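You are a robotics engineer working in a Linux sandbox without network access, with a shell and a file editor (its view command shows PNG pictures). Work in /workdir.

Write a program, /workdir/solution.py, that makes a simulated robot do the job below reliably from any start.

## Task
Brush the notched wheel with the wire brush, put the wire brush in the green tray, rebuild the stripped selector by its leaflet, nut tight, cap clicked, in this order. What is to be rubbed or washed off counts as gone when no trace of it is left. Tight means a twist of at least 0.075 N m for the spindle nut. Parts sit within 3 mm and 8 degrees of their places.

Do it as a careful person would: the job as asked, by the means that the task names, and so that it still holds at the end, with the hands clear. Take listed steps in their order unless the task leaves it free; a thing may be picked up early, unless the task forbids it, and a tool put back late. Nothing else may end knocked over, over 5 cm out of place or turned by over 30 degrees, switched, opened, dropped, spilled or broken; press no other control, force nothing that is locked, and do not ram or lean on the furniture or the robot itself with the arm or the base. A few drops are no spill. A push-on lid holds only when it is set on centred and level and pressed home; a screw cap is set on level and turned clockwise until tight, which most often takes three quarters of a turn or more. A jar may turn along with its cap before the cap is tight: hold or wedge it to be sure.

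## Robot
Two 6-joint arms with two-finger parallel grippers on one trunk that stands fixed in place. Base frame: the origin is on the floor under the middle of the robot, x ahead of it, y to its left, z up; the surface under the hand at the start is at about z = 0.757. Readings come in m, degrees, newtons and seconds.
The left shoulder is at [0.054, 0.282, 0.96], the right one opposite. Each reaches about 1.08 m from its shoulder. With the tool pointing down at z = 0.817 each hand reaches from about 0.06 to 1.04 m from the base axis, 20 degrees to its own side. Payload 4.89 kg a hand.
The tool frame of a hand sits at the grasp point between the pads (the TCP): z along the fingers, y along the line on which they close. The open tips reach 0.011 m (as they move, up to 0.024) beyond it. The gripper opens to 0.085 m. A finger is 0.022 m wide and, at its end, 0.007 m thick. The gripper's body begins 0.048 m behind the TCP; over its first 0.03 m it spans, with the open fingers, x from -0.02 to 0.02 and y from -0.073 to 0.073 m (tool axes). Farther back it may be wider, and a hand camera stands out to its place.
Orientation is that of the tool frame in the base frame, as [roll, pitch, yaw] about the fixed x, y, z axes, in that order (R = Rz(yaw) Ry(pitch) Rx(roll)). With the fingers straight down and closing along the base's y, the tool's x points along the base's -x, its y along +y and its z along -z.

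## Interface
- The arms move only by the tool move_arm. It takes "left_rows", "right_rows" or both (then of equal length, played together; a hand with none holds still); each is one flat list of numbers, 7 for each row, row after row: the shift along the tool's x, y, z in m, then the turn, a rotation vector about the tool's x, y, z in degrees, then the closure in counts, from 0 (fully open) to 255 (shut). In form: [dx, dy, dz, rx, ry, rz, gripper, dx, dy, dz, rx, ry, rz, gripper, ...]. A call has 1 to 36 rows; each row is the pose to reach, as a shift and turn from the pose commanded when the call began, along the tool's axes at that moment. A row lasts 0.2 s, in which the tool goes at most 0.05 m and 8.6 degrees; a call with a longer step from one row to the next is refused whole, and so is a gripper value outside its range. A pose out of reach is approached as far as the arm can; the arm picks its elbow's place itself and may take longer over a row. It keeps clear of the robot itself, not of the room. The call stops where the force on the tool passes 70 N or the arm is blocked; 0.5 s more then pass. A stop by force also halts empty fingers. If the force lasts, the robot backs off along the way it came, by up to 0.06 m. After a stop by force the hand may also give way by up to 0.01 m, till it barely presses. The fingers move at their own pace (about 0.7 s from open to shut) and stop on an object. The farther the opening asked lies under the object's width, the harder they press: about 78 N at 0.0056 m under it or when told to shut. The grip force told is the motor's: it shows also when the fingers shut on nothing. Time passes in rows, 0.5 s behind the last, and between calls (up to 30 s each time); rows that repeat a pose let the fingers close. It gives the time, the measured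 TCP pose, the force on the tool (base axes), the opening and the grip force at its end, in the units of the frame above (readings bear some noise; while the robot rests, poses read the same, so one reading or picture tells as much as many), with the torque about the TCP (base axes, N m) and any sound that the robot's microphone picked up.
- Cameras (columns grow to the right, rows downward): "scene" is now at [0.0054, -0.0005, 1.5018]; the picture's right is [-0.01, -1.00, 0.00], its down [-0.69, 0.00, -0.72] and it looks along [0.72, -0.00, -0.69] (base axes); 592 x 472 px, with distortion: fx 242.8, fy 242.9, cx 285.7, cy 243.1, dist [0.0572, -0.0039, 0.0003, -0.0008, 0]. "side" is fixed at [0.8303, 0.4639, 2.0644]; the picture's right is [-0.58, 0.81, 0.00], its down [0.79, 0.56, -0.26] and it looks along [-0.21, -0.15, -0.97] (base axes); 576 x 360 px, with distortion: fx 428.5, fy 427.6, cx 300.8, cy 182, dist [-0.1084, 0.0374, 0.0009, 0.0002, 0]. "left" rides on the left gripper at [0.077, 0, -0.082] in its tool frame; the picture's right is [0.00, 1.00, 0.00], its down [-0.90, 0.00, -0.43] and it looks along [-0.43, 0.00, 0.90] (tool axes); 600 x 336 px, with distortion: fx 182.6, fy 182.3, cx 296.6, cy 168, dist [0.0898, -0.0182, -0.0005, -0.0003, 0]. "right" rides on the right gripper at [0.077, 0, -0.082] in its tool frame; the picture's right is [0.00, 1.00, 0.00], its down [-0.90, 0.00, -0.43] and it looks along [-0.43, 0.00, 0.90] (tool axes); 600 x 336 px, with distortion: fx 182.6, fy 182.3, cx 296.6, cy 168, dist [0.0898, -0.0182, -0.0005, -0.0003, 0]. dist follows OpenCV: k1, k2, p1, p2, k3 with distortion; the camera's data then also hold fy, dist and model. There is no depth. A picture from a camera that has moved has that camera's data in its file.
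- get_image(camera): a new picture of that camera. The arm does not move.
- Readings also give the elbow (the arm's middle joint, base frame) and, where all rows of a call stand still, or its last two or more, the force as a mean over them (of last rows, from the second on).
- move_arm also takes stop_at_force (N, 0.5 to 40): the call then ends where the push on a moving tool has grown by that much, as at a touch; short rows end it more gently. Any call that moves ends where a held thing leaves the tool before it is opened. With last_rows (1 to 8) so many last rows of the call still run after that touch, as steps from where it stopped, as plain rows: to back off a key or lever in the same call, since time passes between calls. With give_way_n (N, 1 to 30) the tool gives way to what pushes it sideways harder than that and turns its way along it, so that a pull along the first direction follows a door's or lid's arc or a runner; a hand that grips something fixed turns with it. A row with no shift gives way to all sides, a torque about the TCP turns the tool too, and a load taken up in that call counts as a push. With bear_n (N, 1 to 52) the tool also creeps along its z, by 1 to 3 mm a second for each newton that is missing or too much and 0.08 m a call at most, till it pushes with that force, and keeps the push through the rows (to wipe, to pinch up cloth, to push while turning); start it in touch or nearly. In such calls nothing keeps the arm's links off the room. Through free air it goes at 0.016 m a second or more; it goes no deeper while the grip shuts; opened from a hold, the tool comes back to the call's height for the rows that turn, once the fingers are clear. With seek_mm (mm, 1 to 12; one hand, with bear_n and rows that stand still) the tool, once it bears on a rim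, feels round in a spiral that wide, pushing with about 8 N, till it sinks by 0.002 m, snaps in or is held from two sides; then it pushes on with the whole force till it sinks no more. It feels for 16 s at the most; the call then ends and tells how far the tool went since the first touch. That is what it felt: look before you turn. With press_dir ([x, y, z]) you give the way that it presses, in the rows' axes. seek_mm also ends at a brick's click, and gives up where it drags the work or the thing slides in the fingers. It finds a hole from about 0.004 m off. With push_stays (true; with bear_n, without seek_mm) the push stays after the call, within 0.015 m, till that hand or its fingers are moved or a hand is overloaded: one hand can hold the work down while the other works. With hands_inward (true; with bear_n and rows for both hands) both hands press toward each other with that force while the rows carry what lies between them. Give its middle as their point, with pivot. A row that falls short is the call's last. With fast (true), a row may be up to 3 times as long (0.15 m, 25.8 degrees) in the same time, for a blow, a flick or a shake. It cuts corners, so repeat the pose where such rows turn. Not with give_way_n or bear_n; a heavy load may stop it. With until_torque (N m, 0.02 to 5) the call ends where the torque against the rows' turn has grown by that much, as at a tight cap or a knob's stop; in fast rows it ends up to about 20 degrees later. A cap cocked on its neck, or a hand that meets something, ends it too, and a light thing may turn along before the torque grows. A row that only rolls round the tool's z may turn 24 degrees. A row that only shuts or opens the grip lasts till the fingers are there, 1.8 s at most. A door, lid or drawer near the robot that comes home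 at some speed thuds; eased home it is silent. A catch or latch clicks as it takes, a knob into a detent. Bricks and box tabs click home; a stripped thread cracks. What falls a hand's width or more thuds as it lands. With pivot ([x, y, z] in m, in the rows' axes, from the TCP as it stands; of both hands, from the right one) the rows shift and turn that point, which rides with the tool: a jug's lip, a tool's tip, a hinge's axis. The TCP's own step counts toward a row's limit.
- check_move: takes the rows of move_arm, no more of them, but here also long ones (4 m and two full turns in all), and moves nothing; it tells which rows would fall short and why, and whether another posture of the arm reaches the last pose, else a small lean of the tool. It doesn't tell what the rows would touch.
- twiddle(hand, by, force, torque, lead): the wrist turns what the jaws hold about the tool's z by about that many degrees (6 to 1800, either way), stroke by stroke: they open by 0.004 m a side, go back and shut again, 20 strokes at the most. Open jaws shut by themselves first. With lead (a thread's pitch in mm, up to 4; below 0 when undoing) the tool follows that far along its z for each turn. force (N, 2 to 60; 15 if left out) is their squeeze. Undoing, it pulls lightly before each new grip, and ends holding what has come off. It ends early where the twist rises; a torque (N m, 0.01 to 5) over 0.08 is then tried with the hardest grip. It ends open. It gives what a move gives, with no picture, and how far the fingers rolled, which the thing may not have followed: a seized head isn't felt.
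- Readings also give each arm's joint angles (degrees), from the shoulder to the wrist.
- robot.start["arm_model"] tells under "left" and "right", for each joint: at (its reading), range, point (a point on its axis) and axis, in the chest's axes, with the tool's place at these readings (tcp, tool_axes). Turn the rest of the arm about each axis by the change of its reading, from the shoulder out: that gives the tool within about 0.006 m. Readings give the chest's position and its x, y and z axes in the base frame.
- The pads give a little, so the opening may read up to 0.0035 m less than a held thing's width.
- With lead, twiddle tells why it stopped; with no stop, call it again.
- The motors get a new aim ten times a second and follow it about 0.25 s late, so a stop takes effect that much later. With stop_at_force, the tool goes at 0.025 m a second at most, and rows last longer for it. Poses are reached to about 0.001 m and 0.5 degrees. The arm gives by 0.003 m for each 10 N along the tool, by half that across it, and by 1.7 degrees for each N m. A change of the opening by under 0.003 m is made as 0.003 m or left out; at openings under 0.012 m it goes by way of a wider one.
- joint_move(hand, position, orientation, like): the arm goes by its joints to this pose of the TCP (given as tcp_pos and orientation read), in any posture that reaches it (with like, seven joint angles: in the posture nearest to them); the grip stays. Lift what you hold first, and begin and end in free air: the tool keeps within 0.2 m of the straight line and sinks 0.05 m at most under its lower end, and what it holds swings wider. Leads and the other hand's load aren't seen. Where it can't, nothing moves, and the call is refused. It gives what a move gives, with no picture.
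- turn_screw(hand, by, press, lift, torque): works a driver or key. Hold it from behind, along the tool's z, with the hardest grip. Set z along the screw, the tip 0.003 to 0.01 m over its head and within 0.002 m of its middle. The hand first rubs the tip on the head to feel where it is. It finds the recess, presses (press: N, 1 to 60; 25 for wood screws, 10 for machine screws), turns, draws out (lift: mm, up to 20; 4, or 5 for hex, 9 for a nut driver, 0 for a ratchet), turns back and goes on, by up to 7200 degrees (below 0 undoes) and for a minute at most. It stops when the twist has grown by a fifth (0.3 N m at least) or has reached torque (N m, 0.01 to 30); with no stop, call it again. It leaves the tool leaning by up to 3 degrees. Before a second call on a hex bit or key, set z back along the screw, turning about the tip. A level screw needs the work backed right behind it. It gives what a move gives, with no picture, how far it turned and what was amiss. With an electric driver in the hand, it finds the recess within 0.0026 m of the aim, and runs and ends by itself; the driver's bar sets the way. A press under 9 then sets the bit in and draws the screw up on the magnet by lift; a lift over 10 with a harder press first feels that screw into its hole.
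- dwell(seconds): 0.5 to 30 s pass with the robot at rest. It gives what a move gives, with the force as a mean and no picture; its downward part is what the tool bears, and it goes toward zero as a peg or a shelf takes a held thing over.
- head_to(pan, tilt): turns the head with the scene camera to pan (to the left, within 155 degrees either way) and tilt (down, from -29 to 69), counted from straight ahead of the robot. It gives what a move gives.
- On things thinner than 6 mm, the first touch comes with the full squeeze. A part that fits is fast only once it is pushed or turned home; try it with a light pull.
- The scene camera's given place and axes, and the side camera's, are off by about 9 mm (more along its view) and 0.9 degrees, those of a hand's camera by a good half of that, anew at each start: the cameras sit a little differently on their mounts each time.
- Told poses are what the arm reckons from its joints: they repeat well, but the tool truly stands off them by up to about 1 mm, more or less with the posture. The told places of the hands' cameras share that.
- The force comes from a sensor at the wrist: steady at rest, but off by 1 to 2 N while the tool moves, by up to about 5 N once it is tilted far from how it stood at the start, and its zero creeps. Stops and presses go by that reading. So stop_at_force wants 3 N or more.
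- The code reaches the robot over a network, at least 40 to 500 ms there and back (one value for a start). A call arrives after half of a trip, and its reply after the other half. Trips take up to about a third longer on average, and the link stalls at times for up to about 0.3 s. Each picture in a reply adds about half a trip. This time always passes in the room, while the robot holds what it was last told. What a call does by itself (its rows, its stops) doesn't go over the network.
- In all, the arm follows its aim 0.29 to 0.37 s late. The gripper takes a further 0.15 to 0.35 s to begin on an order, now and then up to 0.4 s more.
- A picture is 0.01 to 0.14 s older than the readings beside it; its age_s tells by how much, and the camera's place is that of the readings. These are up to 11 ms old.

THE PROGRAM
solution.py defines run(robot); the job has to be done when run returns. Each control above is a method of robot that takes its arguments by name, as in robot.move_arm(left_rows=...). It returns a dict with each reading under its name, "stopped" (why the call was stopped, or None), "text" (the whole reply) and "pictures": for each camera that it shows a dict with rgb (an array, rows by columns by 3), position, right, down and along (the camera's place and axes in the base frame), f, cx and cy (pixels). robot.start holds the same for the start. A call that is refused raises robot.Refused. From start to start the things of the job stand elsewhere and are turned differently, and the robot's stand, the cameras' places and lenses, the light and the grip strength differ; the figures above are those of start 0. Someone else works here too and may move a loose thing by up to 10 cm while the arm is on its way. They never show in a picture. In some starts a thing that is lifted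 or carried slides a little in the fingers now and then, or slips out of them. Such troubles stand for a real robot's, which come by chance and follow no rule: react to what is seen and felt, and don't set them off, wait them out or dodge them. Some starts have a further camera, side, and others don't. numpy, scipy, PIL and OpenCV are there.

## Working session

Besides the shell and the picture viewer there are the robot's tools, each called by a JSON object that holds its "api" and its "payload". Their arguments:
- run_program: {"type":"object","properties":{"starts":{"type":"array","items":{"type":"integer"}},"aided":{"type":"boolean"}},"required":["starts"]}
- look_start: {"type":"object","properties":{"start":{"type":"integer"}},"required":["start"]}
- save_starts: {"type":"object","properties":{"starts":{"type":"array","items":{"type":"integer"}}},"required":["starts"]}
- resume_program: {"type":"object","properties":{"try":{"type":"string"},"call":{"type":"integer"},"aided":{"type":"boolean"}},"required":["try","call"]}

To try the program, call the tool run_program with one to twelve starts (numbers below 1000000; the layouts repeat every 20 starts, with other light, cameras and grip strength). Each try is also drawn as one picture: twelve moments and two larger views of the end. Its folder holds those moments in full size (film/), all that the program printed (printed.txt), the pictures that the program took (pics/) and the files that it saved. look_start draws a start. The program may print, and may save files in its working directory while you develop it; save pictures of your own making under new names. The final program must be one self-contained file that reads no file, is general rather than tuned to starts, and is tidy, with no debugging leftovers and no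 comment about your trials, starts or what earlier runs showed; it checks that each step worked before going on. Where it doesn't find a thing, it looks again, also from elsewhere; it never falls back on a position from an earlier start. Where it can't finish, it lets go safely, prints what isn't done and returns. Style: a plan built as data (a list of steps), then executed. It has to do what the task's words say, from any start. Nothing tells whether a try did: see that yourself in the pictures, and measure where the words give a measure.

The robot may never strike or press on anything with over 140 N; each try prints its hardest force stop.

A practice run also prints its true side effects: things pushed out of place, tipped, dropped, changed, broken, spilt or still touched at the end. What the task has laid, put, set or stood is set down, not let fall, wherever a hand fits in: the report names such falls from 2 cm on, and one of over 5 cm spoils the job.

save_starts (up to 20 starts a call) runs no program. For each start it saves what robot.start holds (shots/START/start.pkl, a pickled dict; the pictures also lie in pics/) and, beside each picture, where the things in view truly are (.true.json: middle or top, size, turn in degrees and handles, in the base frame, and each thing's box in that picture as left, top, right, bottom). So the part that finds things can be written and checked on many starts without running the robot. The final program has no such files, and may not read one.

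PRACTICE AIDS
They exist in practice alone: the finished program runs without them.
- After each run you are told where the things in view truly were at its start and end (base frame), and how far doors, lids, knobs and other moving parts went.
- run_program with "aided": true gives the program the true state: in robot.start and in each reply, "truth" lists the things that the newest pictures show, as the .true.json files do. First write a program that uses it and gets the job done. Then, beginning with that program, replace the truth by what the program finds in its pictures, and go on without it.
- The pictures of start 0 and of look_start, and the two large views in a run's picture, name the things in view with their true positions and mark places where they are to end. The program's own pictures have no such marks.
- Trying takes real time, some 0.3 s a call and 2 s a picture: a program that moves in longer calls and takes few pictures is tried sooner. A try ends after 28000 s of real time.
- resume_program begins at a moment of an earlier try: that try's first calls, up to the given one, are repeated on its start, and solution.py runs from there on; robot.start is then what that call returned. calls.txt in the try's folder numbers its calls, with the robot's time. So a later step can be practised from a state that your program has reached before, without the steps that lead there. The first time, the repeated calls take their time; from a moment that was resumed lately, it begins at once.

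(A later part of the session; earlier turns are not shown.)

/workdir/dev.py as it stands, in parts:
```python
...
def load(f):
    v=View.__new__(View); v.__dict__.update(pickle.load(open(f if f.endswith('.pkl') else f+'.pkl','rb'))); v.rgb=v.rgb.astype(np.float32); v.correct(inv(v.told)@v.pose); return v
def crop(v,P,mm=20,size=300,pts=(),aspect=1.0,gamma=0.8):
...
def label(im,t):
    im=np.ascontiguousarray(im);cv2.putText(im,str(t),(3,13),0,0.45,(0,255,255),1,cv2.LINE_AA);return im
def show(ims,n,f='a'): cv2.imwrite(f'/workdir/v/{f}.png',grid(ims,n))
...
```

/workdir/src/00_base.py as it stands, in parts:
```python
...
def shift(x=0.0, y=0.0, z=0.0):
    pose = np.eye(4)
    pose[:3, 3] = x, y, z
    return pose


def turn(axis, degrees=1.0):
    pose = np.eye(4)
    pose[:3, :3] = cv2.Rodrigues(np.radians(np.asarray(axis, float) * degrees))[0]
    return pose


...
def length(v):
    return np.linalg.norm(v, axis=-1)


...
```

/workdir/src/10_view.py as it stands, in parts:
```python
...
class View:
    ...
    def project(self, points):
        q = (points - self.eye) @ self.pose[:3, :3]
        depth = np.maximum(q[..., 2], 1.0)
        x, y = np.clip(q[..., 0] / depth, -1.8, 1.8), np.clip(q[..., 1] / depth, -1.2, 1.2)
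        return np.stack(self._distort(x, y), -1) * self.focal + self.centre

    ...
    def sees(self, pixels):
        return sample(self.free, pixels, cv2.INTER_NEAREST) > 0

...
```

```bash
cd /workdir && cat src/20_model.py src/25_parts.py src/40_hand.py
```

```text
# ---------------------------------------------------------------- edge models

def disc(radius, x=0.0, y=0.0, sides=32):
    a = np.arange(sides) * 2 * np.pi / sides
    return np.c_[x + radius * np.cos(a), y + radius * np.sin(a)]


def slab(x0, x1, y0, y1, radius=0.0):
    if not radius:
        return np.array([(x1, y1), (x0, y1), (x0, y0), (x1, y0)], float)
    inner = slab(x0 + radius, x1 - radius, y0 + radius, y1 - radius)
    arcs = np.radians(np.arange(4)[:, None] * 90 + np.linspace(0, 90, 6))
    return (inner[:, None] + radius * np.stack([np.cos(arcs), np.sin(arcs)], -1)).reshape(-1, 2)


def link(a, b, radius):
    start = heading(np.subtract(b, a)) - 90
    arc = np.radians(start + np.linspace(0, 180, 13))
    rim = radius * np.c_[np.cos(arc), np.sin(arc)]
    return np.r_[b + rim, a - rim]


def keyed(radius, flat):
    """A round section with two flats that face along x."""
    first = np.arccos(flat / radius)
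    arc = np.linspace(first, np.pi - first, 9)
    rim = radius * np.c_[np.cos(arc), np.sin(arc)]
    return np.r_[rim, -rim]


class Prism:
    """An outline drawn out from z0 to z1, with bores and rounded rims."""

    def __init__(self, outline, z0, z1, fillet=0.0, bores=(), pose=np.eye(4), edges=True):
        self.outline, self.z0, self.z1, self.fillet = np.asarray(outline, float), z0, z1, fillet
        self.bores, self.pose, self.edges = bores, pose, edges

    def edge_samples(self, spacing):
        """Rows of: point, tangent, the two faces' normals, rim radius, whether it is a crease."""
        rows = []
        for loop in [self.outline] + [bore[::-1] for bore in self.bores]:
            loop = np.c_[loop, np.zeros(len(loop))]
            sides = np.roll(loop, -1, 0) - loop
            normals = np.cross(unit(sides), Z)
            run = np.r_[0, np.cumsum(length(sides))]
            count = int(run[-1] / spacing + 0.37) + 1
            at = (np.arange(count) + 0.43) * run[-1] / count
            index = np.searchsorted(run, at) - 1
            points = loop[index] + unit(sides)[index] * (at - run[index])[:, None]
            for z, face in ((self.z0, -Z), (self.z1, Z)):
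                core = points + z * Z - self.fillet * (normals[index] + face)
                rows += [(*p, *t, *n, *face, self.fillet, 1) for p, t, n in zip(core, unit(sides)[index], normals[index])]
            low, high = self.z0 + self.fillet, self.z1 - self.fillet
            count = int((high - low) / spacing + 0.37) + 1
            for point, before, after in zip(loop, np.roll(normals, 1, 0), normals):
                if np.cross(before, after)[2] > 1e-6:
                    rows += [(*point[:2], z, *Z, *before, *after, 0, before @ after < 0.75)
                             for z in low + (np.arange(count) + 0.5) * (high - low) / count]
        rows = np.array(rows, float)
        rows[:, :12] = (rows[:, :12].reshape(-1, 3) @ self.pose[:3, :3].T).reshape(-1, 12)
        rows[:, :3] += self.pose[:3, 3]
        return rows

    def vertices(self):
        return apply(self.pose, [(*p, z) for p in self.outline for z in (self.z0, self.z1)])

    def contains(self, points, cell):
        local = apply(inv(self.pose), points)
        low = self.outline.min(0) - 2 * cell
        section = np.zeros((np.ptp(self.outline, axis=0) * 4 / cell).astype(int)[::-1] + 16, np.uint8)
        for loop, value in [(self.outline, 1)] + [(bore, 0) for bore in self.bores]:
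            cv2.fillPoly(section, [np.round((loop - low) * 4 / cell).astype(np.int32)], value)
        depth = cv2.distanceTransform(section, cv2.DIST_L2, 3) * cell / 4
        inward = sample(depth, (local[..., :2] - low) * 4 / cell, cv2.INTER_NEAREST)
        upward = np.minimum(local[..., 2] - self.z0, self.z1 - local[..., 2])
        corner = np.hypot(np.maximum(self.fillet - inward, 0), np.maximum(self.fillet - upward, 0))
        return (inward > 0) & (upward > 0) & (corner <= self.fillet)


class Model:
    """A union of prisms: it knows which of its edges a camera sees."""

    def __init__(self, prisms, spacing=1.0, cell=0.3):
        self.prisms, self.spacing, self.cell = prisms, spacing, cell
        self.samples = np.vstack([p.edge_samples(spacing) for p in prisms if p.edges])
        self.vertices = np.vstack([p.vertices() for p in prisms])
        self.low, self.high = self.vertices.min(0), self.vertices.max(0)
        self.middle = (self.low + self.high) / 2
        self.radius = length(self.vertices - self.middle).max()
        self._solid = None

    @property
    def solid(self):
        if self._solid is None:
            axes = [np.arange(a - self.cell / 2, b + 1.5 * self.cell, self.cell) for a, b in zip(self.low, self.high)]
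            self._solid = np.zeros([len(a) for a in axes], bool)
            for prism in self.prisms:
                box = prism.vertices()
                part = tuple(slice(*np.searchsorted(a, (lo, hi))) for a, lo, hi in zip(axes, box.min(0), box.max(0)))
                cells = np.stack(np.meshgrid(*[a[s] for a, s in zip(axes, part)], indexing="ij"), -1)
                self._solid[part] |= prism.contains(cells, self.cell)
        return self._solid

    def contains(self, points):
        index = np.clip((points - self.low) / self.cell + 1, 0, np.array(self.solid.shape) - 1).astype(int)
        return self.solid[index[..., 0], index[..., 1], index[..., 2]]

    def hides(self, points, eye):
        """Whether the model stands between these points and the eye."""
        rays = unit(eye - points) + 1e-9
        bounds = (np.array([self.low, self.high])[:, None] - points) / rays
        near, far = np.maximum(bounds.min(0).max(1), 0), bounds.max(0).min(1)
        hidden = far > near
        steps = near[hidden, None] + (far - near)[hidden, None] * np.linspace(0, 1, 28) ** 1.5
        hidden[hidden] = self.contains(points[hidden, None] + rays[hidden, None] * steps[..., None]).any(1)
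        return hidden

    def edge_points(self, eye, index=None):
        """Edge points, tangents and outward normals, and which are outlines rather than creases."""
        rows = self.samples if index is None else self.samples[index]
        core, tangent, first, second = rows[:, :3], rows[:, 3:6], rows[:, 6:9], rows[:, 9:12]
        rays = unit(eye - core)
        facing = np.c_[(first * rays).sum(1), (second * rays).sum(1)]
        outline = (facing.max(1) > 0) & (facing.min(1) <= 0)
        chosen = np.flatnonzero(outline | (rows[:, 13] > 0) & (facing.min(1) > 0.2) | (index is not None))
        across, between = unit(np.cross(tangent[chosen], rays[chosen])), unit((first + second)[chosen])
        across *= np.where((across * between).sum(1, keepdims=True) < 0, -1, 1)
        out = np.where(outline[chosen, None], across, between)
        points = core[chosen] + rows[chosen, 12:13] * out
        keep = ~self.hides(points + 1.5 * self.cell * out, eye) if index is None else slice(None)
        return points[keep], tangent[chosen][keep], across[keep], outline[chosen][keep], chosen[keep]


class Body:
    """A model at a pose and scale."""

    def __init__(self, model, pose, scale=1.0):
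        self.model, self.pose, self.scale = model, pose, scale
        self.score = 0.0

    def at(self, pose):
        return Body(self.model, pose, self.scale)

    def world(self, points):
        return apply(self.pose, np.asarray(points, float) * self.scale)

    def local(self, points):
        return apply(inv(self.pose), points) / self.scale

    def frame(self, x=0.0, y=0.0, z=0.0):
        return self.pose @ shift(x * self.scale, y * self.scale, z * self.scale)

    @property
    def middle(self):
        return self.world(self.model.middle)

    @property
    def foot(self):
        return self.world(self.model.vertices)[:, 2].min()

    def edges(self, view, blockers=()):
        """Visible edge points, their pixels, normals in the picture, and which are outlines."""
        points, tangents, across, outline, index = self.model.edge_points(self.local(view.eye))
        world = self.world(points)
        pixels = view.project(world)
        along = view.project(self.world(points + tangents)) - pixels
        normals = unit(along)[:, ::-1] * [1, -1]
        normals *= np.where(((view.project(self.world(points + across)) - pixels) * normals).sum(1) < 0, -1, 1)[:, None]
        per_mm = view.focal[0] / length(world - view.eye)
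        keep = view.sees(pixels) & (length(along) > 0.3 * per_mm)
        for other in blockers:
            keep[keep] = ~other.model.hides(other.local(world[keep] + unit(view.eye - world[keep])), other.local(view.eye))
        return world[keep], pixels[keep], normals[keep], outline[keep], index[keep]


def find_edges(view, pixels, normals, reach):
    """The offset along each normal to the picture's edge, and how distinct that edge is."""
    steps = np.arange(-reach - 1.5, reach + 1.6, 0.5)
    line = pixels[:, None] + normals[:, None] * steps[:, None]
    side = normals[:, None, ::-1] * [1, -1]
    profile = sum(sample(view.rgb, line + side * k, cv2.INTER_CUBIC) for k in (-1, 0, 1)) / 3
    slope = length(profile[:, 2:] - profile[:, :-2]) / np.sqrt(3)
    before, here, after = slope[:, :-2], slope[:, 1:-1], slope[:, 2:]
    merit = np.where((here >= before) & (here >= after), np.sqrt(here) * np.exp(-0.5 * (steps[2:-2] / reach) ** 2), 0)
    rows, best = np.arange(len(pixels)), merit.argmax(1)
    a, b, c = before[rows, best], here[rows, best], after[rows, best]
    offsets = steps[2:-2][best] + 0.25 * (a - c) / np.minimum(a - 2 * b + c, -1e-6)
    found = merit[rows, best] > 0
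    return np.where(found, offsets, 0), found * b ** 2 / (b ** 2 + 25)


def edge_rows(body, view, reach, blockers=()):
    """For each edge point: how it moves in the picture with a shift, turn and growth of the body."""
    world, pixels, normals, outline, index = body.edges(view, blockers)
    if not len(world):
        return np.zeros((0, 7)), np.zeros(0), np.zeros(0), index
    offsets, trust = find_edges(view, pixels, normals, reach)
    pull = np.stack([((view.project(world + 0.1 * axis) - pixels) * normals).sum(1) * 10 for axis in (X, Y, Z)], 1)
    arm = world - body.middle
    rows = np.c_[pull, np.radians(np.cross(arm, pull)), (pull * arm).sum(1) / 100]
    return rows, offsets, trust * np.where(outline, 1, 0.25), index


FREE = np.diag([5.0, 5, 5, 15, 15, 15, 0])
LEVEL = np.diag([5.0, 5, 0, 0, 0, 15, 0])


def refine(body, views, freedom=FREE, reaches=(4, 3, 3, 2, 2, 1.5, 1.5), blockers=()):
    """Fit a body to the pictures' edges; each row of freedom is a way in which it may move."""
    for reach in reaches:
        rows, offsets, trust, _ = (np.concatenate(c) for c in zip(*(edge_rows(body, v, reach, blockers) for v in views)))
        rows = rows @ freedom.T
        step = np.zeros(len(freedom))
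        for spread in (reach / 1.5, reach / 3, reach / 4):
            weight = trust / (1 + ((offsets - rows @ step) / spread) ** 2)
            step = np.linalg.solve((rows.T * weight) @ rows + 4 * np.eye(len(step)), (rows.T * weight) @ offsets)
        step = step @ freedom
        middle = body.middle + step[:3]
        body = Body(body.model, turn(step[3:6]) @ body.pose, body.scale * (1 + step[6] / 100))
        body.pose = shift(*middle - body.middle) @ body.pose
    return body


# ---------------------------------------------------------------- the parts, at their nominal size
# Each is drawn as it sits in the selector: x to the right, y to the back, z up.

FRONT, SIDE, LYING = turn(X, 90), turn(Z, 90) @ turn(X, 90), turn(Y, 90)
POST, PIN, ROLLER = (-43.7, 26.5), (0, -48.2), (3.2, -26)
SOCKETS = (62, 31.3, 70.5), (62, 9.4, 70.5)
BOARD = (-300, 320), (-144.5, 55.5)
BOARD_THICKNESS = 9.0


def toothed_rim():
    teeth = [(180 + 8.9 * k, 38.5 if k % 2 else 35.5) for k in range(-5, 6)]
    round_part = [(a, 38.5) for a in np.linspace(-135.5, 135.5, 46)[1:-1]]
    return np.array([turn(Z, a)[:2, 0] * radius for a, radius in teeth + round_part])


HOUSING = Model([
    Prism(slab(-61.3, 61.3, -41, 44.2, 1.5), 0, 20.2, 1),
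    Prism([(-27, -21), (28, -21), (33.2, -12), (36, 0), (34.4, 13), (28.2, 25), (15, 35.4), (0, 38.1), (-46, 34.3),
           (-55, 30), (-58, 21)], 55.5, 62.5, 1, [disc(6.6)]),
    Prism(disc(3.5, *POST), 58, 90, 1),
    Prism(slab(1.6, 39, 55.2, 78, 2), 45.5, 62, 1.5, [disc(3.1, *socket[1:]) for socket in SOCKETS], SIDE),
    Prism([(59.3, 38), (57.5, 46), (55, 48), (31, 62), (-31, 62), (-55, 48), (-57.5, 46), (-59.3, 38), (-55, 32.4),
           (-31, 22), (31, 22), (55, 32.4)], 16, 22.7, 1, [slab(-35.5, 35.5, 24, 53.3, 3)], FRONT),
    Prism(slab(-14.2, 14.2, -31, -21), 10, 23.8, 0.3),
    Prism(np.r_[disc(35)[:17], [(-35, -15), (35, -15)]], 22, 56, edges=False),
    Prism(slab(-58, 58, -15, -10), 10, 48, edges=False)], 2.0, 0.6)
WHEEL = Model([Prism(toothed_rim(), 0, 10, 0.3, [keyed(6.4, 4.3)]), Prism(disc(11), 5, 18, 0.7, [keyed(6.4, 4.3)]),
               Prism(slab(9.3, 23.6, -29.7, -22), 5, 17, 0.5)], 1.5, 0.4)
ARM = Model([Prism(slab(-11, 11, -11, 11, 3.5), 0, 12, 0.9, [keyed(6.4, 4.3)]),
             Prism(link((0, -14), PIN, 6), 0.1, 9, 0.6), Prism(disc(3, *PIN), 5, 19, 0.8)])
SPINDLE = Model([Prism(disc(6), 15, 40, 0.4), Prism(keyed(5.9, 4.1), 0, 57.4, 0.5), Prism(disc(3.9), 50, 65.5, 1)])
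NUT = Model([Prism(disc(7.45, sides=6), 0, 9, 0.8, [disc(4.2)])])
SPRING = Model([Prism(disc(6.4), 0, 13, 0.6, [disc(4.9)])])
CAP = Model([Prism(disc(6.95), 0, 10, 1.4)])
SHOE = Model([Prism(slab(-9, 9, -6, 6, 1.5), 0, 10, 0.4, [disc(3.1)])])
LEVER = Model([Prism(disc(7), 0, 9, 0.8, [disc(3.6)]), Prism(link((1.2, -9), ROLLER, 4.2), 0.6, 5, 0.6),
               Prism(disc(4.5, *ROLLER), -9, 2, 0.5)])
ADJUSTER = Model([Prism(disc(6.35, sides=6), 0, 14, 0.3, pose=LYING @ turn(Z, 90)),
                  Prism(disc(2.85), -14, 2, 1.5, pose=LYING)])
BRUSH = Model([Prism([(-123, 0.5), (-90, 4), (-60, 11), (-30, 18), (0, 19), (30, 18), (123, 18), (123, 30), (30, 28),
                      (0, 27.5), (-30, 27), (-60, 24.5), (-90, 19), (-123, 12)], -8, 8, 2, pose=FRONT),
               Prism(slab(28, 114, -8, 8), 0, 22)], 3.0, 0.6)
TRAY = Model([Prism(slab(-150, 150, -40, 40, 6), 0, 14, 0.5, [slab(-146, 146, -36, 36, 3)]),
              Prism(slab(-148, 148, -38, 38), 0, 4, edges=False)], 5.0, 1.0)


# ---------------------------------------------------------------- hands

DOWN = np.diag([-1.0, 1.0, -1.0, 1.0])


class Trouble(Exception):
    """A step did not work out."""


def pointing(place, yaw=0.0, lean=0.0):
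    """A tool pose with the fingers down; lean swings them away from the hand's camera."""
    return shift(*place) @ turn(Z, yaw) @ turn(Y, -lean) @ DOWN


def camera_at(place, yaw=0.0, lean=0.0):
    """The tool pose that brings the hand's camera to this place."""
    return pointing(place, yaw, lean) @ shift(*-MOUNT[:3, 3])


def swing_and_twist(pose):
    """Split a tool orientation into a lean (rotation vector) and a yaw of the upright tool."""
    axis = np.cross(-Z, pose[:3, 2])
    swing = unit(axis) * angle(-Z, pose[:3, 2])
    return swing, heading((turn(-swing) @ pose @ DOWN)[:3, 0])


class Hand:
    def __init__(self, robot, name):
        self.robot, self.name = robot, name
        self.fix = np.eye(4)
        self.opening = FULL_GAP
        self.read(robot.start)
        self.aim = self.pose
        self.base = (np.array(robot.start["arm_model"][name]["point"][0]) + robot.start["chest position"]) * 1000

    def read(self, reply):
        self.reply = reply
        self.pose = shift(*np.array(reply[self.name + "_tcp_pos"]) * 1000)
        self.pose[:3, :3] = Rotation.from_euler("xyz", reply[self.name + "_orientation"], degrees=True).as_matrix()
        self.gap = reply[self.name + "_finger_gap"] * 1000
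        self.squeeze = reply[self.name + "_finger_force"]
        self.force = np.array(reply[self.name + "_wrist_force"], float)
        self.torque = np.array(reply[self.name + "_torque"], float)
        return reply

    def yaw(self, pose):
        """The tool's yaw, counted through the middle of the wrist's range."""
        out = pose[:3, 3] - 242 * pose[:3, 2] - self.base
        middle = heading(out) + np.sign(self.base[1]) * np.degrees(np.arcsin(min(1, 133 / length(out[:2]))))
        return middle + wrap(swing_and_twist(pose)[1] - middle), middle

    def path(self, start, goal, step, spin):
        (swing_a, _), (swing_b, _) = swing_and_twist(start), swing_and_twist(goal)
        yaw_a, yaw_b = self.yaw(start)[0], self.yaw(goal)[0]
        turning = np.hypot(length(swing_b - swing_a), yaw_b - yaw_a)
        count = int(max(length(goal[:3, 3] - start[:3, 3]) / step, turning / spin)) + 1
        return [shift(*start[:3, 3] * (1 - t) + goal[:3, 3] * t) @ turn(swing_a * (1 - t) + swing_b * t)
                @ turn(Z, yaw_a * (1 - t) + yaw_b * t) @ DOWN for t in np.arange(1, count + 1) / count]

    def play(self, poses, **options):
        """Send tool poses as rows; the reply's "stopped" tells whether they were cut short."""
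        for first in range(0, len(poses), 36):
            batch = poses[first:first + 36]
            counts = float(np.clip(255 * (1 - self.opening / FULL_GAP), 0, 255))
            steps = [inv(self.aim) @ pose for pose in batch]
            rows = [float(v) for s in steps for v in (*s[:3, 3] / 1000, *rotvec(s), counts)]
            reply = self.read(self.robot.move_arm(**{self.name + "_rows": rows}, **options))
            miss = inv(batch[-1]) @ self.pose
            steady = not reply["stopped"] and length(miss[:3, 3]) < 1.5 and length(steps[-1][:3, 3]) < 80
            self.aim = batch[-1] @ nudge(0.35 * np.r_[miss[:3, 3], rotvec(miss)]) if steady else self.pose
            if reply["stopped"]:
                break
        return reply

    def move(self, *goals, step=40.0, spin=7.0, opening=None, **options):
        if opening is not None:
            self.opening = opening
        poses = []
        for start, goal in zip((self.aim, *goals), goals):
            poses += self.path(start, goal, step, spin)
        while poses:
            turned = [length(rotvec(inv(self.aim) @ pose)) > 160 for pose in poses[:36]]
            count = turned.index(True) if any(turned) else 36
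            reply = self.play(poses[:count], **options)
            poses = [] if reply["stopped"] else poses[count:]
        return reply

    def grip(self, opening):
        self.opening = opening
        return self.play([self.aim])

    def look(self):
        picture = self.robot.get_image(camera=self.name)["pictures"][self.name]
        return View(picture, self.fix, self.pose, self.gap)
```

```bash
cd /workdir && cat x/dbg.py x/cal.py x/e2.py dev.py tab.py
```

```text
import pickle
np.set_printoptions(precision=2,suppress=True,linewidth=150)
def LOG(*a):
    with open('log.txt','a') as f: print(*a,file=f)
def SAVE(name,v):
    d=dict(v.__dict__); d['rgb']=d['rgb'].astype(np.uint8); d['_edges']=None
    pickle.dump(d,open(name+'.pkl','wb')); return v
def TRUTH(rep): return {t['name']:t for t in rep.get('truth',[]) if 'centre' in t}
def EXTRA(rep):
    return ' | '.join(l for l in rep['text'].split('\n') if not l.startswith(('clock','left_','right_','chest','head pan','left joints','right joints')))
def setup(robot,hands=('right','left')):
    T=TRUTH(robot.start); L=Hand(robot,'left'); R=Hand(robot,'right')
    B=shift(721.5,182.85,766)@turn(Z,-87.84)
    R.fix=nudge([2.41,0.3,-1.06,-0.03,-0.28,0.17]);L.fix=nudge([-1.6,0.75,-2.19,-0.29,-0.09,-0.08])
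    return T,L,R,B
def up(p,d): return shift(0,0,d)@p
def ST(tag,h,F=np.eye(4)):
    LOG(tag,apply(inv(F),h.pose[:3,3]),'gap %.1f sq %.0f'%(h.gap,h.squeeze),'F',h.force,'T',h.torque,'t',h.reply['clock'],EXTRA(h.reply)[:260])
def G(x,y,z,yaw,w): return pointing([x,y,z+tip_reach(w)],yaw)
def run(robot):
    T,L,R,B=setup(robot)
    W=shift(729.9,52.6,774)@turn(Z,92.2); gw=G(0,0,11,-18,22)
    Br=shift(933.4,-44.1,757)@turn(Z,98.5); gb=pointing([-15,0,8],0,20)@shift(0,0,-24.4)
    R.move(pointing([600,-350,1000],0)); g=Br@shift(0,0,22)@turn(X,-9)@shift(0,0,-22)@gb
    R.move(up(g,120),up(g,40),opening=40);R.move(g,step=10);R.grip(0);ST('brush',R);R.move(up(g,100),step=20)
    R.move(pointing([600,-350,950],92));ST('brush',R)
    g=W@gw
    L.move(up(g,150),up(g,30),opening=30);L.move(g,step=10);L.grip(0);L.move(up(g,110),step=20)
    W2=B@shift(100,-230,-9)@turn(Z,90)
    L.move(up(W2@gw,130),up(W2@gw,8));L.move(up(W2@gw,-2),step=3);SAVE('w0',L.look())
    def br(s,z,x=-33): return W2@shift(x,0,z)@turn(Z,90)@shift(-s,0,0)@gb
    R.move(br(260,80),br(220,22),br(85,22));ST('over',R,W2);SAVE('r0',R.look());R.move(br(85,2),step=1.5,stop_at_force=4);ST('touch',R,W2);SAVE('w1',L.look())
    z=apply(inv(W2),R.pose[:3,3])[2]-gb[2,3]
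    for k,f in enumerate((3,6)):
        for _ in range(2): R.play([br(85+15*np.sin(i*np.pi/3),z) for i in range(1,37)],bear_n=f);ST('rub',R,W2);z=apply(inv(W2),R.pose[:3,3])[2]-gb[2,3]
        R.move(br(85,20),br(175,20));SAVE(f'w{k+2}',L.look());R.move(br(85,20),br(85,z+1));SAVE(f'r{k+1}',R.look())
    R.move(br(85,20),br(85,20,-56),br(85,z-6,-56));R.move(br(85,z-6,-40),step=1.5,stop_at_force=4);ST('side',R,W2)
    x=apply(inv(W2),R.pose[:3,3])[0]
    for _ in range(2): R.play([br(85+15*np.sin(i*np.pi/3),z-6,x+2) for i in range(1,37)]);ST('rub',R,W2)
    R.move(br(85,z-6,-56),br(85,20,-56),br(175,20));SAVE('w4',L.look())
import glob,pickle,time,sys,json,os,re
for _f in sorted(glob.glob('/workdir/src/*.py')): exec(compile(open(_f).read(),_f,'exec'))
np.set_printoptions(precision=2,suppress=True,linewidth=170)
def load(f):
    v=View.__new__(View); v.__dict__.update(pickle.load(open(f if f.endswith('.pkl') else f+'.pkl','rb'))); v.rgb=v.rgb.astype(np.float32); v.correct(inv(v.told)@v.pose); return v
def crop(v,P,mm=20,size=300,pts=(),aspect=1.0,gamma=0.8):
    P=np.array(P,float);uv=v.project(P);half=mm*v.focal[0]/((P-v.eye)@v.pose[:3,2]);S=size/2/half
    M=np.array([[-1/S,0,uv[0]+half],[0,-1/S,uv[1]+half*aspect]])
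    im=cv2.warpAffine(v.rgb,M,(size,int(size*aspect)),flags=cv2.INTER_CUBIC|cv2.WARP_INVERSE_MAP)
    im=np.ascontiguousarray((255*(im.clip(0,255)/255)**gamma).astype(np.uint8)[...,::-1])
    for Q,col in zip(pts,[(0,0,255),(0,255,0),(255,255,0),(255,0,255)]):
        for u in v.project(np.array(Q,float).reshape(-1,3)):
            x,y=(M[:,2]-u)*S
            if 0<=x<size-1 and 0<=y<im.shape[0]-1: im[int(y):int(y)+2,int(x):int(x)+2]=col
    return im
def whole(v): return v.rgb[::-1,::-1,::-1].astype(np.uint8)
def grid(ims,n):
    ims=list(ims);h=max(i.shape[0] for i in ims);w=max(i.shape[1] for i in ims)
    ims=[cv2.copyMakeBorder(np.ascontiguousarray(i),0,h-i.shape[0],0,w-i.shape[1],0) for i in ims]
    while len(ims)%n: ims.append(np.zeros_like(ims[0]))
    return np.vstack([np.hstack(ims[i:i+n]) for i in range(0,len(ims),n)])
def label(im,t):
    im=np.ascontiguousarray(im);cv2.putText(im,str(t),(3,13),0,0.45,(0,255,255),1,cv2.LINE_AA);return im
def show(ims,n,f='a'): cv2.imwrite(f'/workdir/v/{f}.png',grid(ims,n))
def truth(s):
    T={}
    for f in glob.glob(f'/workdir/shots/{s%20}/pics/*.true.json'):
        for t in json.load(open(f))['things']:
            if 'centre' in t and 'size' in t:
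                n=t['name'].split()[-1];t['c']=np.array(t['centre'])*1000
                if n=='adjuster' and n in T and length(T[n]['c']-t['c'])>10: n='adjuster2'
                T[n]=t
    return T
def rect(v,F,xs,ys,z=0,res=0.2,g=10,gamma=0.8):
    rgb,_=v.colours(level_grid(F,xs,ys,z,res));im=np.ascontiguousarray((255*(rgb/255)**gamma).astype(np.uint8)[::-1,:,::-1])
    if g:
        for x in range(-(-xs[0]//g)*g,xs[1],g):
            for y in range(-(-ys[0]//g)*g,ys[1],g): cv2.circle(im,(int((x-xs[0])/res),im.shape[0]-1-int((y-ys[0])/res)),1 if x or y else 3,(0,0,255) if x%(5*g) or y%(5*g) else (0,255,255),-1)
    return im
import json,glob,numpy as np,collections
T=collections.defaultdict(list)
import sys
for i in map(int,sys.argv[1:]):
    th={}
    for f in glob.glob(f'shots/{i}/pics/*.true.json'):
        for t in json.load(open(f))['things']:
            if 'centre' in t: th[(t['name'],tuple(t['centre']))]=t
    b=[t for t in th.values() if t['name']=='selector housing'][0]
    a=np.radians(b['yaw']);R=np.array([[np.cos(a),np.sin(a)],[-np.sin(a),np.cos(a)]])
    for t in th.values():
        p=R@(np.array(t['centre'][:2])-b['centre'][:2])
        if t is b: p=np.array(b['centre'][:2])
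        z0=b['foot_top_z'][0]
        if 'size' in t:
            T[t['name']].append(f"{i}: {np.round(p*1000).astype(int).tolist()} s{[int(round(x*1000)) for x in t['size']]} y{int((t['yaw']-(b['yaw'] if t is not b else 0)+180)%360-180)} t{t['tilt']} z{[int(round((z-(z0 if t is not b else 0))*1000)) for z in t['foot_top_z']]}".replace(', ',','))
for k,v in T.items():
    print(k); print(' | '.join(v if k!='cable adjuster' else v[:8]))
```

View /workdir/v/leaf.png

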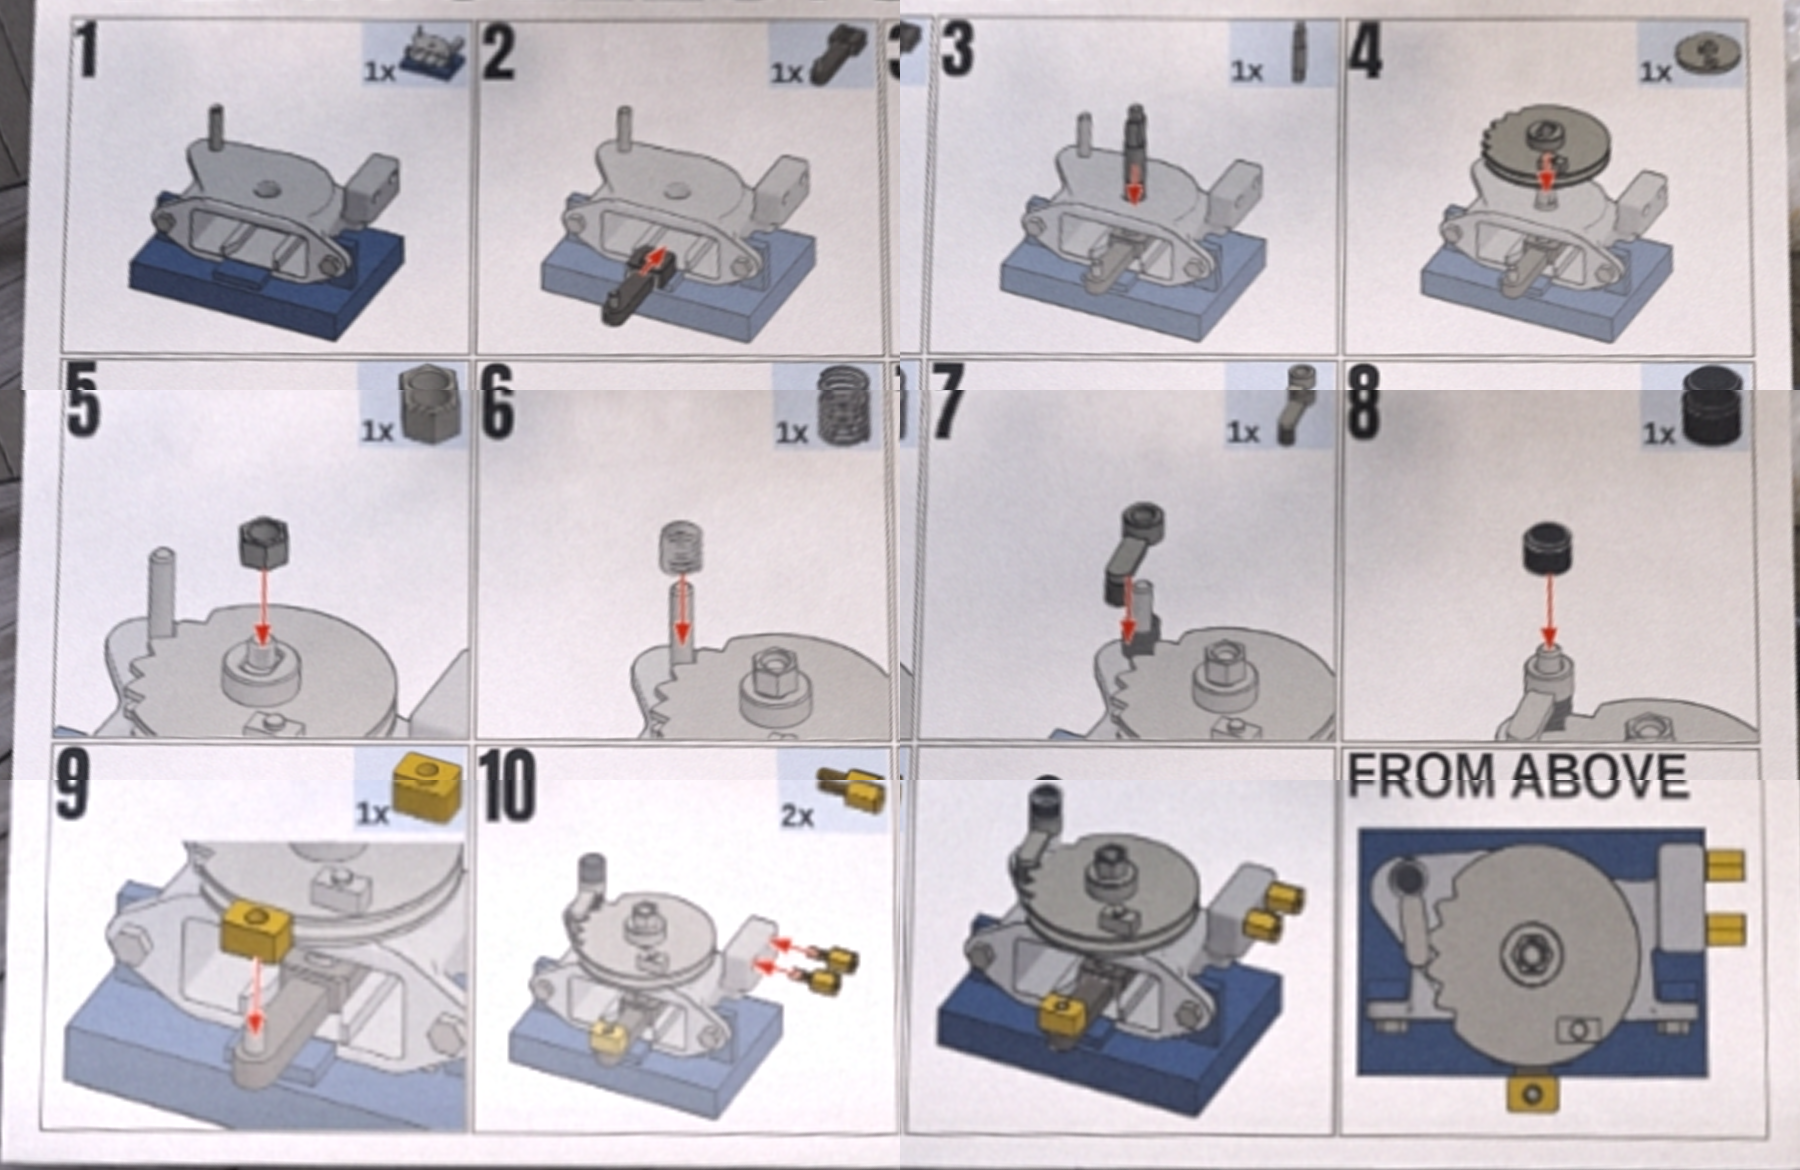

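```bash
cd /workdir; ls runs/011_start0 runs/011_start0/film; cat runs/011_start0/log.txt; python3 tab.py 0; cat shots/0/pics/000_left.true.json | head -c 3500
```

```text
runs/011_start0:
calls.txt
film
film.png
log.txt
pics
printed.txt
r0.pkl
r1.pkl
r2.pkl
solution.py
w0.pkl
w1.pkl
w2.pkl
w3.pkl
w4.pkl

runs/011_start0/film:
00_0s.png
01_6s.png
02_19s.png
03_24s.png
04_30s.png
05_37s.png
06_53s.png
07_64s.png
08_72s.png
09_78s.png
10_94s.png
11_96s.png
brush [935.3 -68.2 786.7] gap 19.3 sq 78 F [ 1.  -0.5  1.6] T [0.01 0.1  0.07] t 9.9 
brush [ 600.3 -351.6  947.6] gap 18.7 sq 78 F [ 0.6  0.3 -0.3] T [-0.04  0.08 -0.03] t 15.1 
over [ -32.61 -107.6    53.8 ] gap 18.7 sq 77 F [-0.1 -1.4 -0.5] T [ 0.18 -0.05  0.  ] t 33.1 
touch [ -31.54 -108.34   39.4 ] gap 18.7 sq 78 F [ 0.1 -0.9  0.3] T [ 0.09 -0.08  0.  ] t 36.6 stopped in row 12 (right hand): the force on the tool changed by as much as was asked; the commanded pose now lies on the row's line, as far along as the tool got
rub [ -33.24 -108.28   40.  ] gap 18.4 sq 78 F [ 0.6 -1.1  0. ] T [0.1  0.06 0.01] t 44.8 
rub [ -32.68 -106.8    37.3 ] gap 18.4 sq 77 F [-0.2 -0.8 -0.1] T [ 0.05 -0.06 -0.02] t 52.7 
rub [ -32.32 -107.81   35.9 ] gap 18.0 sq 78 F [-0.2 -0.3  2. ] T [0.2  0.01 0.01] t 64.2 
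rub [ -33.63 -107.96   35.9 ] gap 18.0 sq 78 F [0.5 0.  2.7] T [ 0.02 -0.03 -0.04] t 72.2 
side [ -55.98 -109.12   30.5 ] gap 17.3 sq 78 F [ 0.  -0.4  1.7] T [ 0.08 -0.01  0.  ] t 78.0 stopped in row 1 (right hand): the force on the tool changed by as much as was asked; the commanded pose now lies on the row's line, as far along as the tool got
rub [ -53.76 -108.4    30.5 ] gap 17.3 sq 78 F [0.7 0.3 4.6] T [0.24 0.17 0.07] t 85.9 
rub [ -54.14 -107.89   30.3 ] gap 17.3 sq 78 F [0.2 0.9 4.7] T [0.23 0.1  0.  ] t 93.8 
wire brush
0: [234,202] s[247,20,30] y-173 t0 z[-9,21]
notched wheel
0: [129,2] s[77,77,18] y-180 t0 z[8,26]
shift arm
0: [-39,-131] s[22,65,19] y117 t0 z[0,19]
selector spindle
0: [209,10] s[12,12,65] y0 t0 z[0,66]
lever spring
0: [-263,-55] s[13,13,13] y-140 t0 z[0,13]
detent lever
0: [-228,35] s[15,37,18] y-89 t18 z[-9,20]
brass shoe
0: [65,-127] s[18,12,10] y102 t0 z[0,10]
cable adjuster
0: [206,-100] s[13,11,28] y90 t90 z[0,11] | 0: [270,-100] s[13,11,28] y90 t90 z[0,11]
spindle nut
0: [-164,-59] s[15,13,9] y-98 t0 z[0,9]
black pivot cap
0: [-184,14] s[14,14,10] y111 t0 z[0,10]
selector housing
0: [723,183] s[124,86,90] y-88 t0 z[766,856]
selector parts board
0: [10,-46] s[620,200,28] y0 t0 z[-9,19]
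green tray
0: [509,-59] s[300,80,14] y7 t0 z[-9,5]
{"time_s": 0.0, "things": [{"name": "wire brush", "centre": [0.933, -0.044, 0.772], "size": [0.247, 0.02, 0.03], "yaw": 99.0, "tilt": 0, "foot_top_z": [0.757, 0.787], "box": [135, 247, 228, 259]}, {"name": "notched wheel", "centre": [0.73, 0.054, 0.783], "size": [0.077, 0.077, 0.018], "yaw": 92.0, "tilt": 0, "foot_top_z": [0.774, 0.792], "box": [182, 170, 223, 202]}, {"name": "green tray", "top": [0.682, -0.328, 0.761], "size": [0.29, 0.07], "yaw": -81.0}, {"name": "shift arm", "centre": [0.591, 0.217, 0.776], "size": [0.022, 0.065, 0.019], "yaw": 29.0, "tilt": 0, "foot_top_z": [0.766, 0.785], "box": [260, 110, 291, 133]}, {"name": "selector spindle", "centre": [0.74, -0.026, 0.799], "size": [0.012, 0.012, 0.065], "yaw": -88.0, "tilt": 0, "foot_top_z": [0.766, 0.832], "box": [146, 189, 168, 207]}, {"name": "lever spring", "centre": [0.659, 0.444, 0.773], "size": [0.013, 0.013, 0.013], "yaw": 132.0, "tilt": 0, "foot_top_z": [0.766, 0.779], "box": [381, 152, 390, 159]}, {"name": "detent lever", "centre": [0.75, 0.412, 0.772], "size": [0.015, 0.037, 0.018], "yaw": -177.0, "tilt": 18, "foot_top_z": [0.757, 0.786], "box": [354, 189, 371, 197]}, {"name": "brass shoe", "centre": [0.598, 0.114, 0.771], "size": [0.018, 0.012, 0.01], "yaw": 14.0, "tilt": 0, "foot_top_z": [0.766, 0.776], "box": [217, 121, 227, 132]}, {"name": "cable adjuster", "centre": [0.63, -0.026, 0.772], "size": [0.013, 0.011, 0.028], "yaw": 2.0, "tilt": 90, "foot_top_z": [0.766, 0.777], "box": [141, 138, 160, 145]}, {"name": "cable adjuster", "centre": [0.632, -0.09, 0.772], "size": [0.013, 0.011, 0.028], "yaw": 2.0, "tilt": 90, "foot_top_z": [0.766, 0.777], "box": [105, 138, 125, 145]}, {"name": "spindle nut", "centre": [0.658, 0.345, 0.771], "size": [0.015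, 0.013, 0.009], "yaw": 174.0, "tilt": 0, "foot_top_z": [0.766, 0.775], "box": [334, 152, 341, 160]}, {"name": "black pivot cap", "centre": [0.731, 0.367, 0.771], "size": [0.014, 0.014, 0.01], "yaw": 23.0, "tilt": 0, "foot_top_z": [0.766, 0.776], "box": [340, 181, 347, 188]}, {"name": "selector housing", "centre": [0.723, 0.183, 0.811], "size": [0.124, 0.086, 0.09], "yaw": -88.0, "tilt": 0, "foot_top_z": [0.766, 0.856], "box": [226, 163, 291, 216]}, {"name": "selector parts board", "centre": [0.677, 0.171, 0.771], "size": [0.62, 0.2, 0.028], "yaw": -88.0, "tilt": 0, "foot_top_z": [0.757, 0.785], "box": [78, 104, 414, 206]}, {"name": "green tray", "centre": [0.682, -0.328, 0.764], "size": [0.3, 0.08, 0.014], "yaw": -81.0, "tilt": 0, "foot_top_z": [0.757, 0.771], "box": [-25, 133, 90, 187]}, {"name": "selector wheel", "centre": [0.936, 0.402, 0.803], "handles": [[0.939, 0.404, 0.806]], "moves": "turns", "axis": [0.0, 0.0, 1.0], "pivot": [0.939, 0.404, 0.806], "now": 0.0, "shut_open": [-36.0, 36.0], "box": [338, 236, 369, 275]}]}
```

View /workdir/start0/pics/000_side.png

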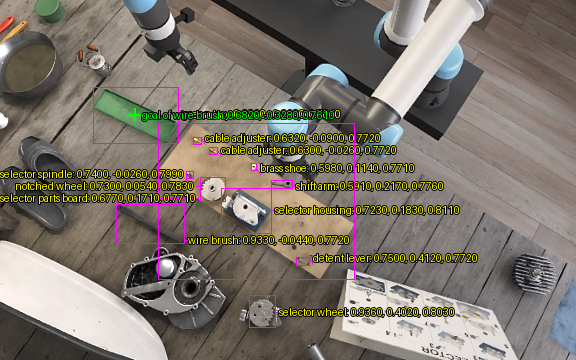

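```bash
cd /workdir && ls runs/007_start0 runs/010_start0 && cat > t.py <<'E'
from dev import *
B=shift(721.5,182.85,766)@turn(Z,-87.84)
W=shift(729.9,52.6,774)@turn(Z,92.2)
W2=B@shift(100,-230,-9)@turn(Z,90)
ims=[]
for f in sorted(glob.glob('runs/007_start0/*.pkl')):
    v=load(f); P=W[:3,3]+[0,0,8]
    d=length(v.eye-P)
    if d<125 and v.sees(v.project(P)[None])[0]:
        print(f,d); ims.append(label(crop(v,P,50,450),f[-10:]))
for n in ('r0','r1','w3'):
    v=load('runs/011_start0/'+n); ims.append(label(crop(v,W2[:3,3]+[0,0,8],70,450),n))
show(ims[:9],3)
E
python3 t.py
```

```text
runs/007_start0:
adjuster0.pkl
adjuster1.pkl
adjuster2.pkl
adjuster3.pkl
arm0.pkl
arm1.pkl
arm2.pkl
arm3.pkl
brush0.pkl
brush1.pkl
brush2.pkl
brush3.pkl
calls.txt
cap0.pkl
cap1.pkl
cap2.pkl
cap3.pkl
cleft0.pkl
cleft1.pkl
cleft2.pkl
cleft3.pkl
cleft4.pkl
cleft5.pkl
cright0.pkl
cright1.pkl
cright2.pkl
cright3.pkl
cright4.pkl
cright5.pkl
film
film.png
housing0.pkl
housing1.pkl
housing2.pkl
housing3.pkl
housing4.pkl
housing5.pkl
lever0.pkl
lever1.pkl
lever2.pkl
lever3.pkl
log.txt
nut0.pkl
nut1.pkl
nut2.pkl
nut3.pkl
pics
printed.txt
shoe0.pkl
shoe1.pkl
shoe2.pkl
shoe3.pkl
solution.py
spindle0.pkl
spindle1.pkl
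spindle2.pkl
spindle3.pkl
spring0.pkl
spring1.pkl
spring2.pkl
spring3.pkl
wheel0.pkl
wheel1.pkl
wheel2.pkl
wheel3.pkl

runs/010_start0:
calls.txt
film
film.png
held.pkl
log.txt
pics
printed.txt
solution.py
w0.pkl
w1.pkl
w2.pkl
w3.pkl
w4.pkl
```

View /workdir/v/a.png

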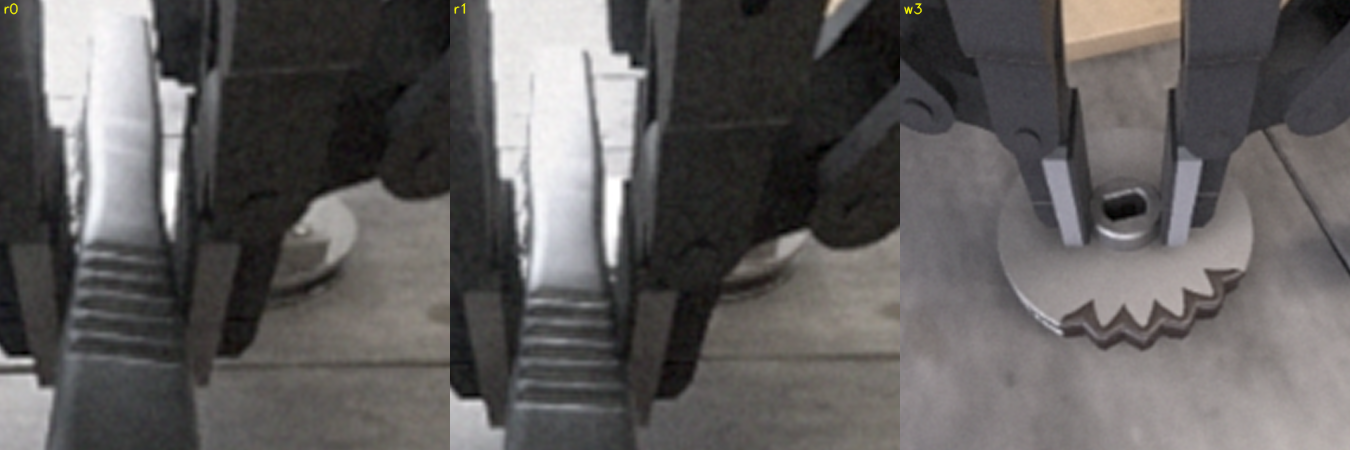

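```bash
cd /workdir && cat > t.py <<'E'
from dev import *
B=shift(721.5,182.85,766)@turn(Z,-87.84)
W=shift(729.9,52.6,774)@turn(Z,92.2)
Br=shift(933.4,-44.1,757)@turn(Z,98.5)
ims=[]
for n in range(4):
    v=load(f'runs/007_start0/wheel{n}'); ims.append(label(crop(v,W[:3,3]+[0,0,8],55,400),n))
for n in range(4):
    v=load(f'runs/007_start0/brush{n}'); ims.append(label(crop(v,Br[:3,3]+[0,0,8],130,400),n))
show(ims[:9],4)
E
python3 t.py
```

```text
(no output)
```

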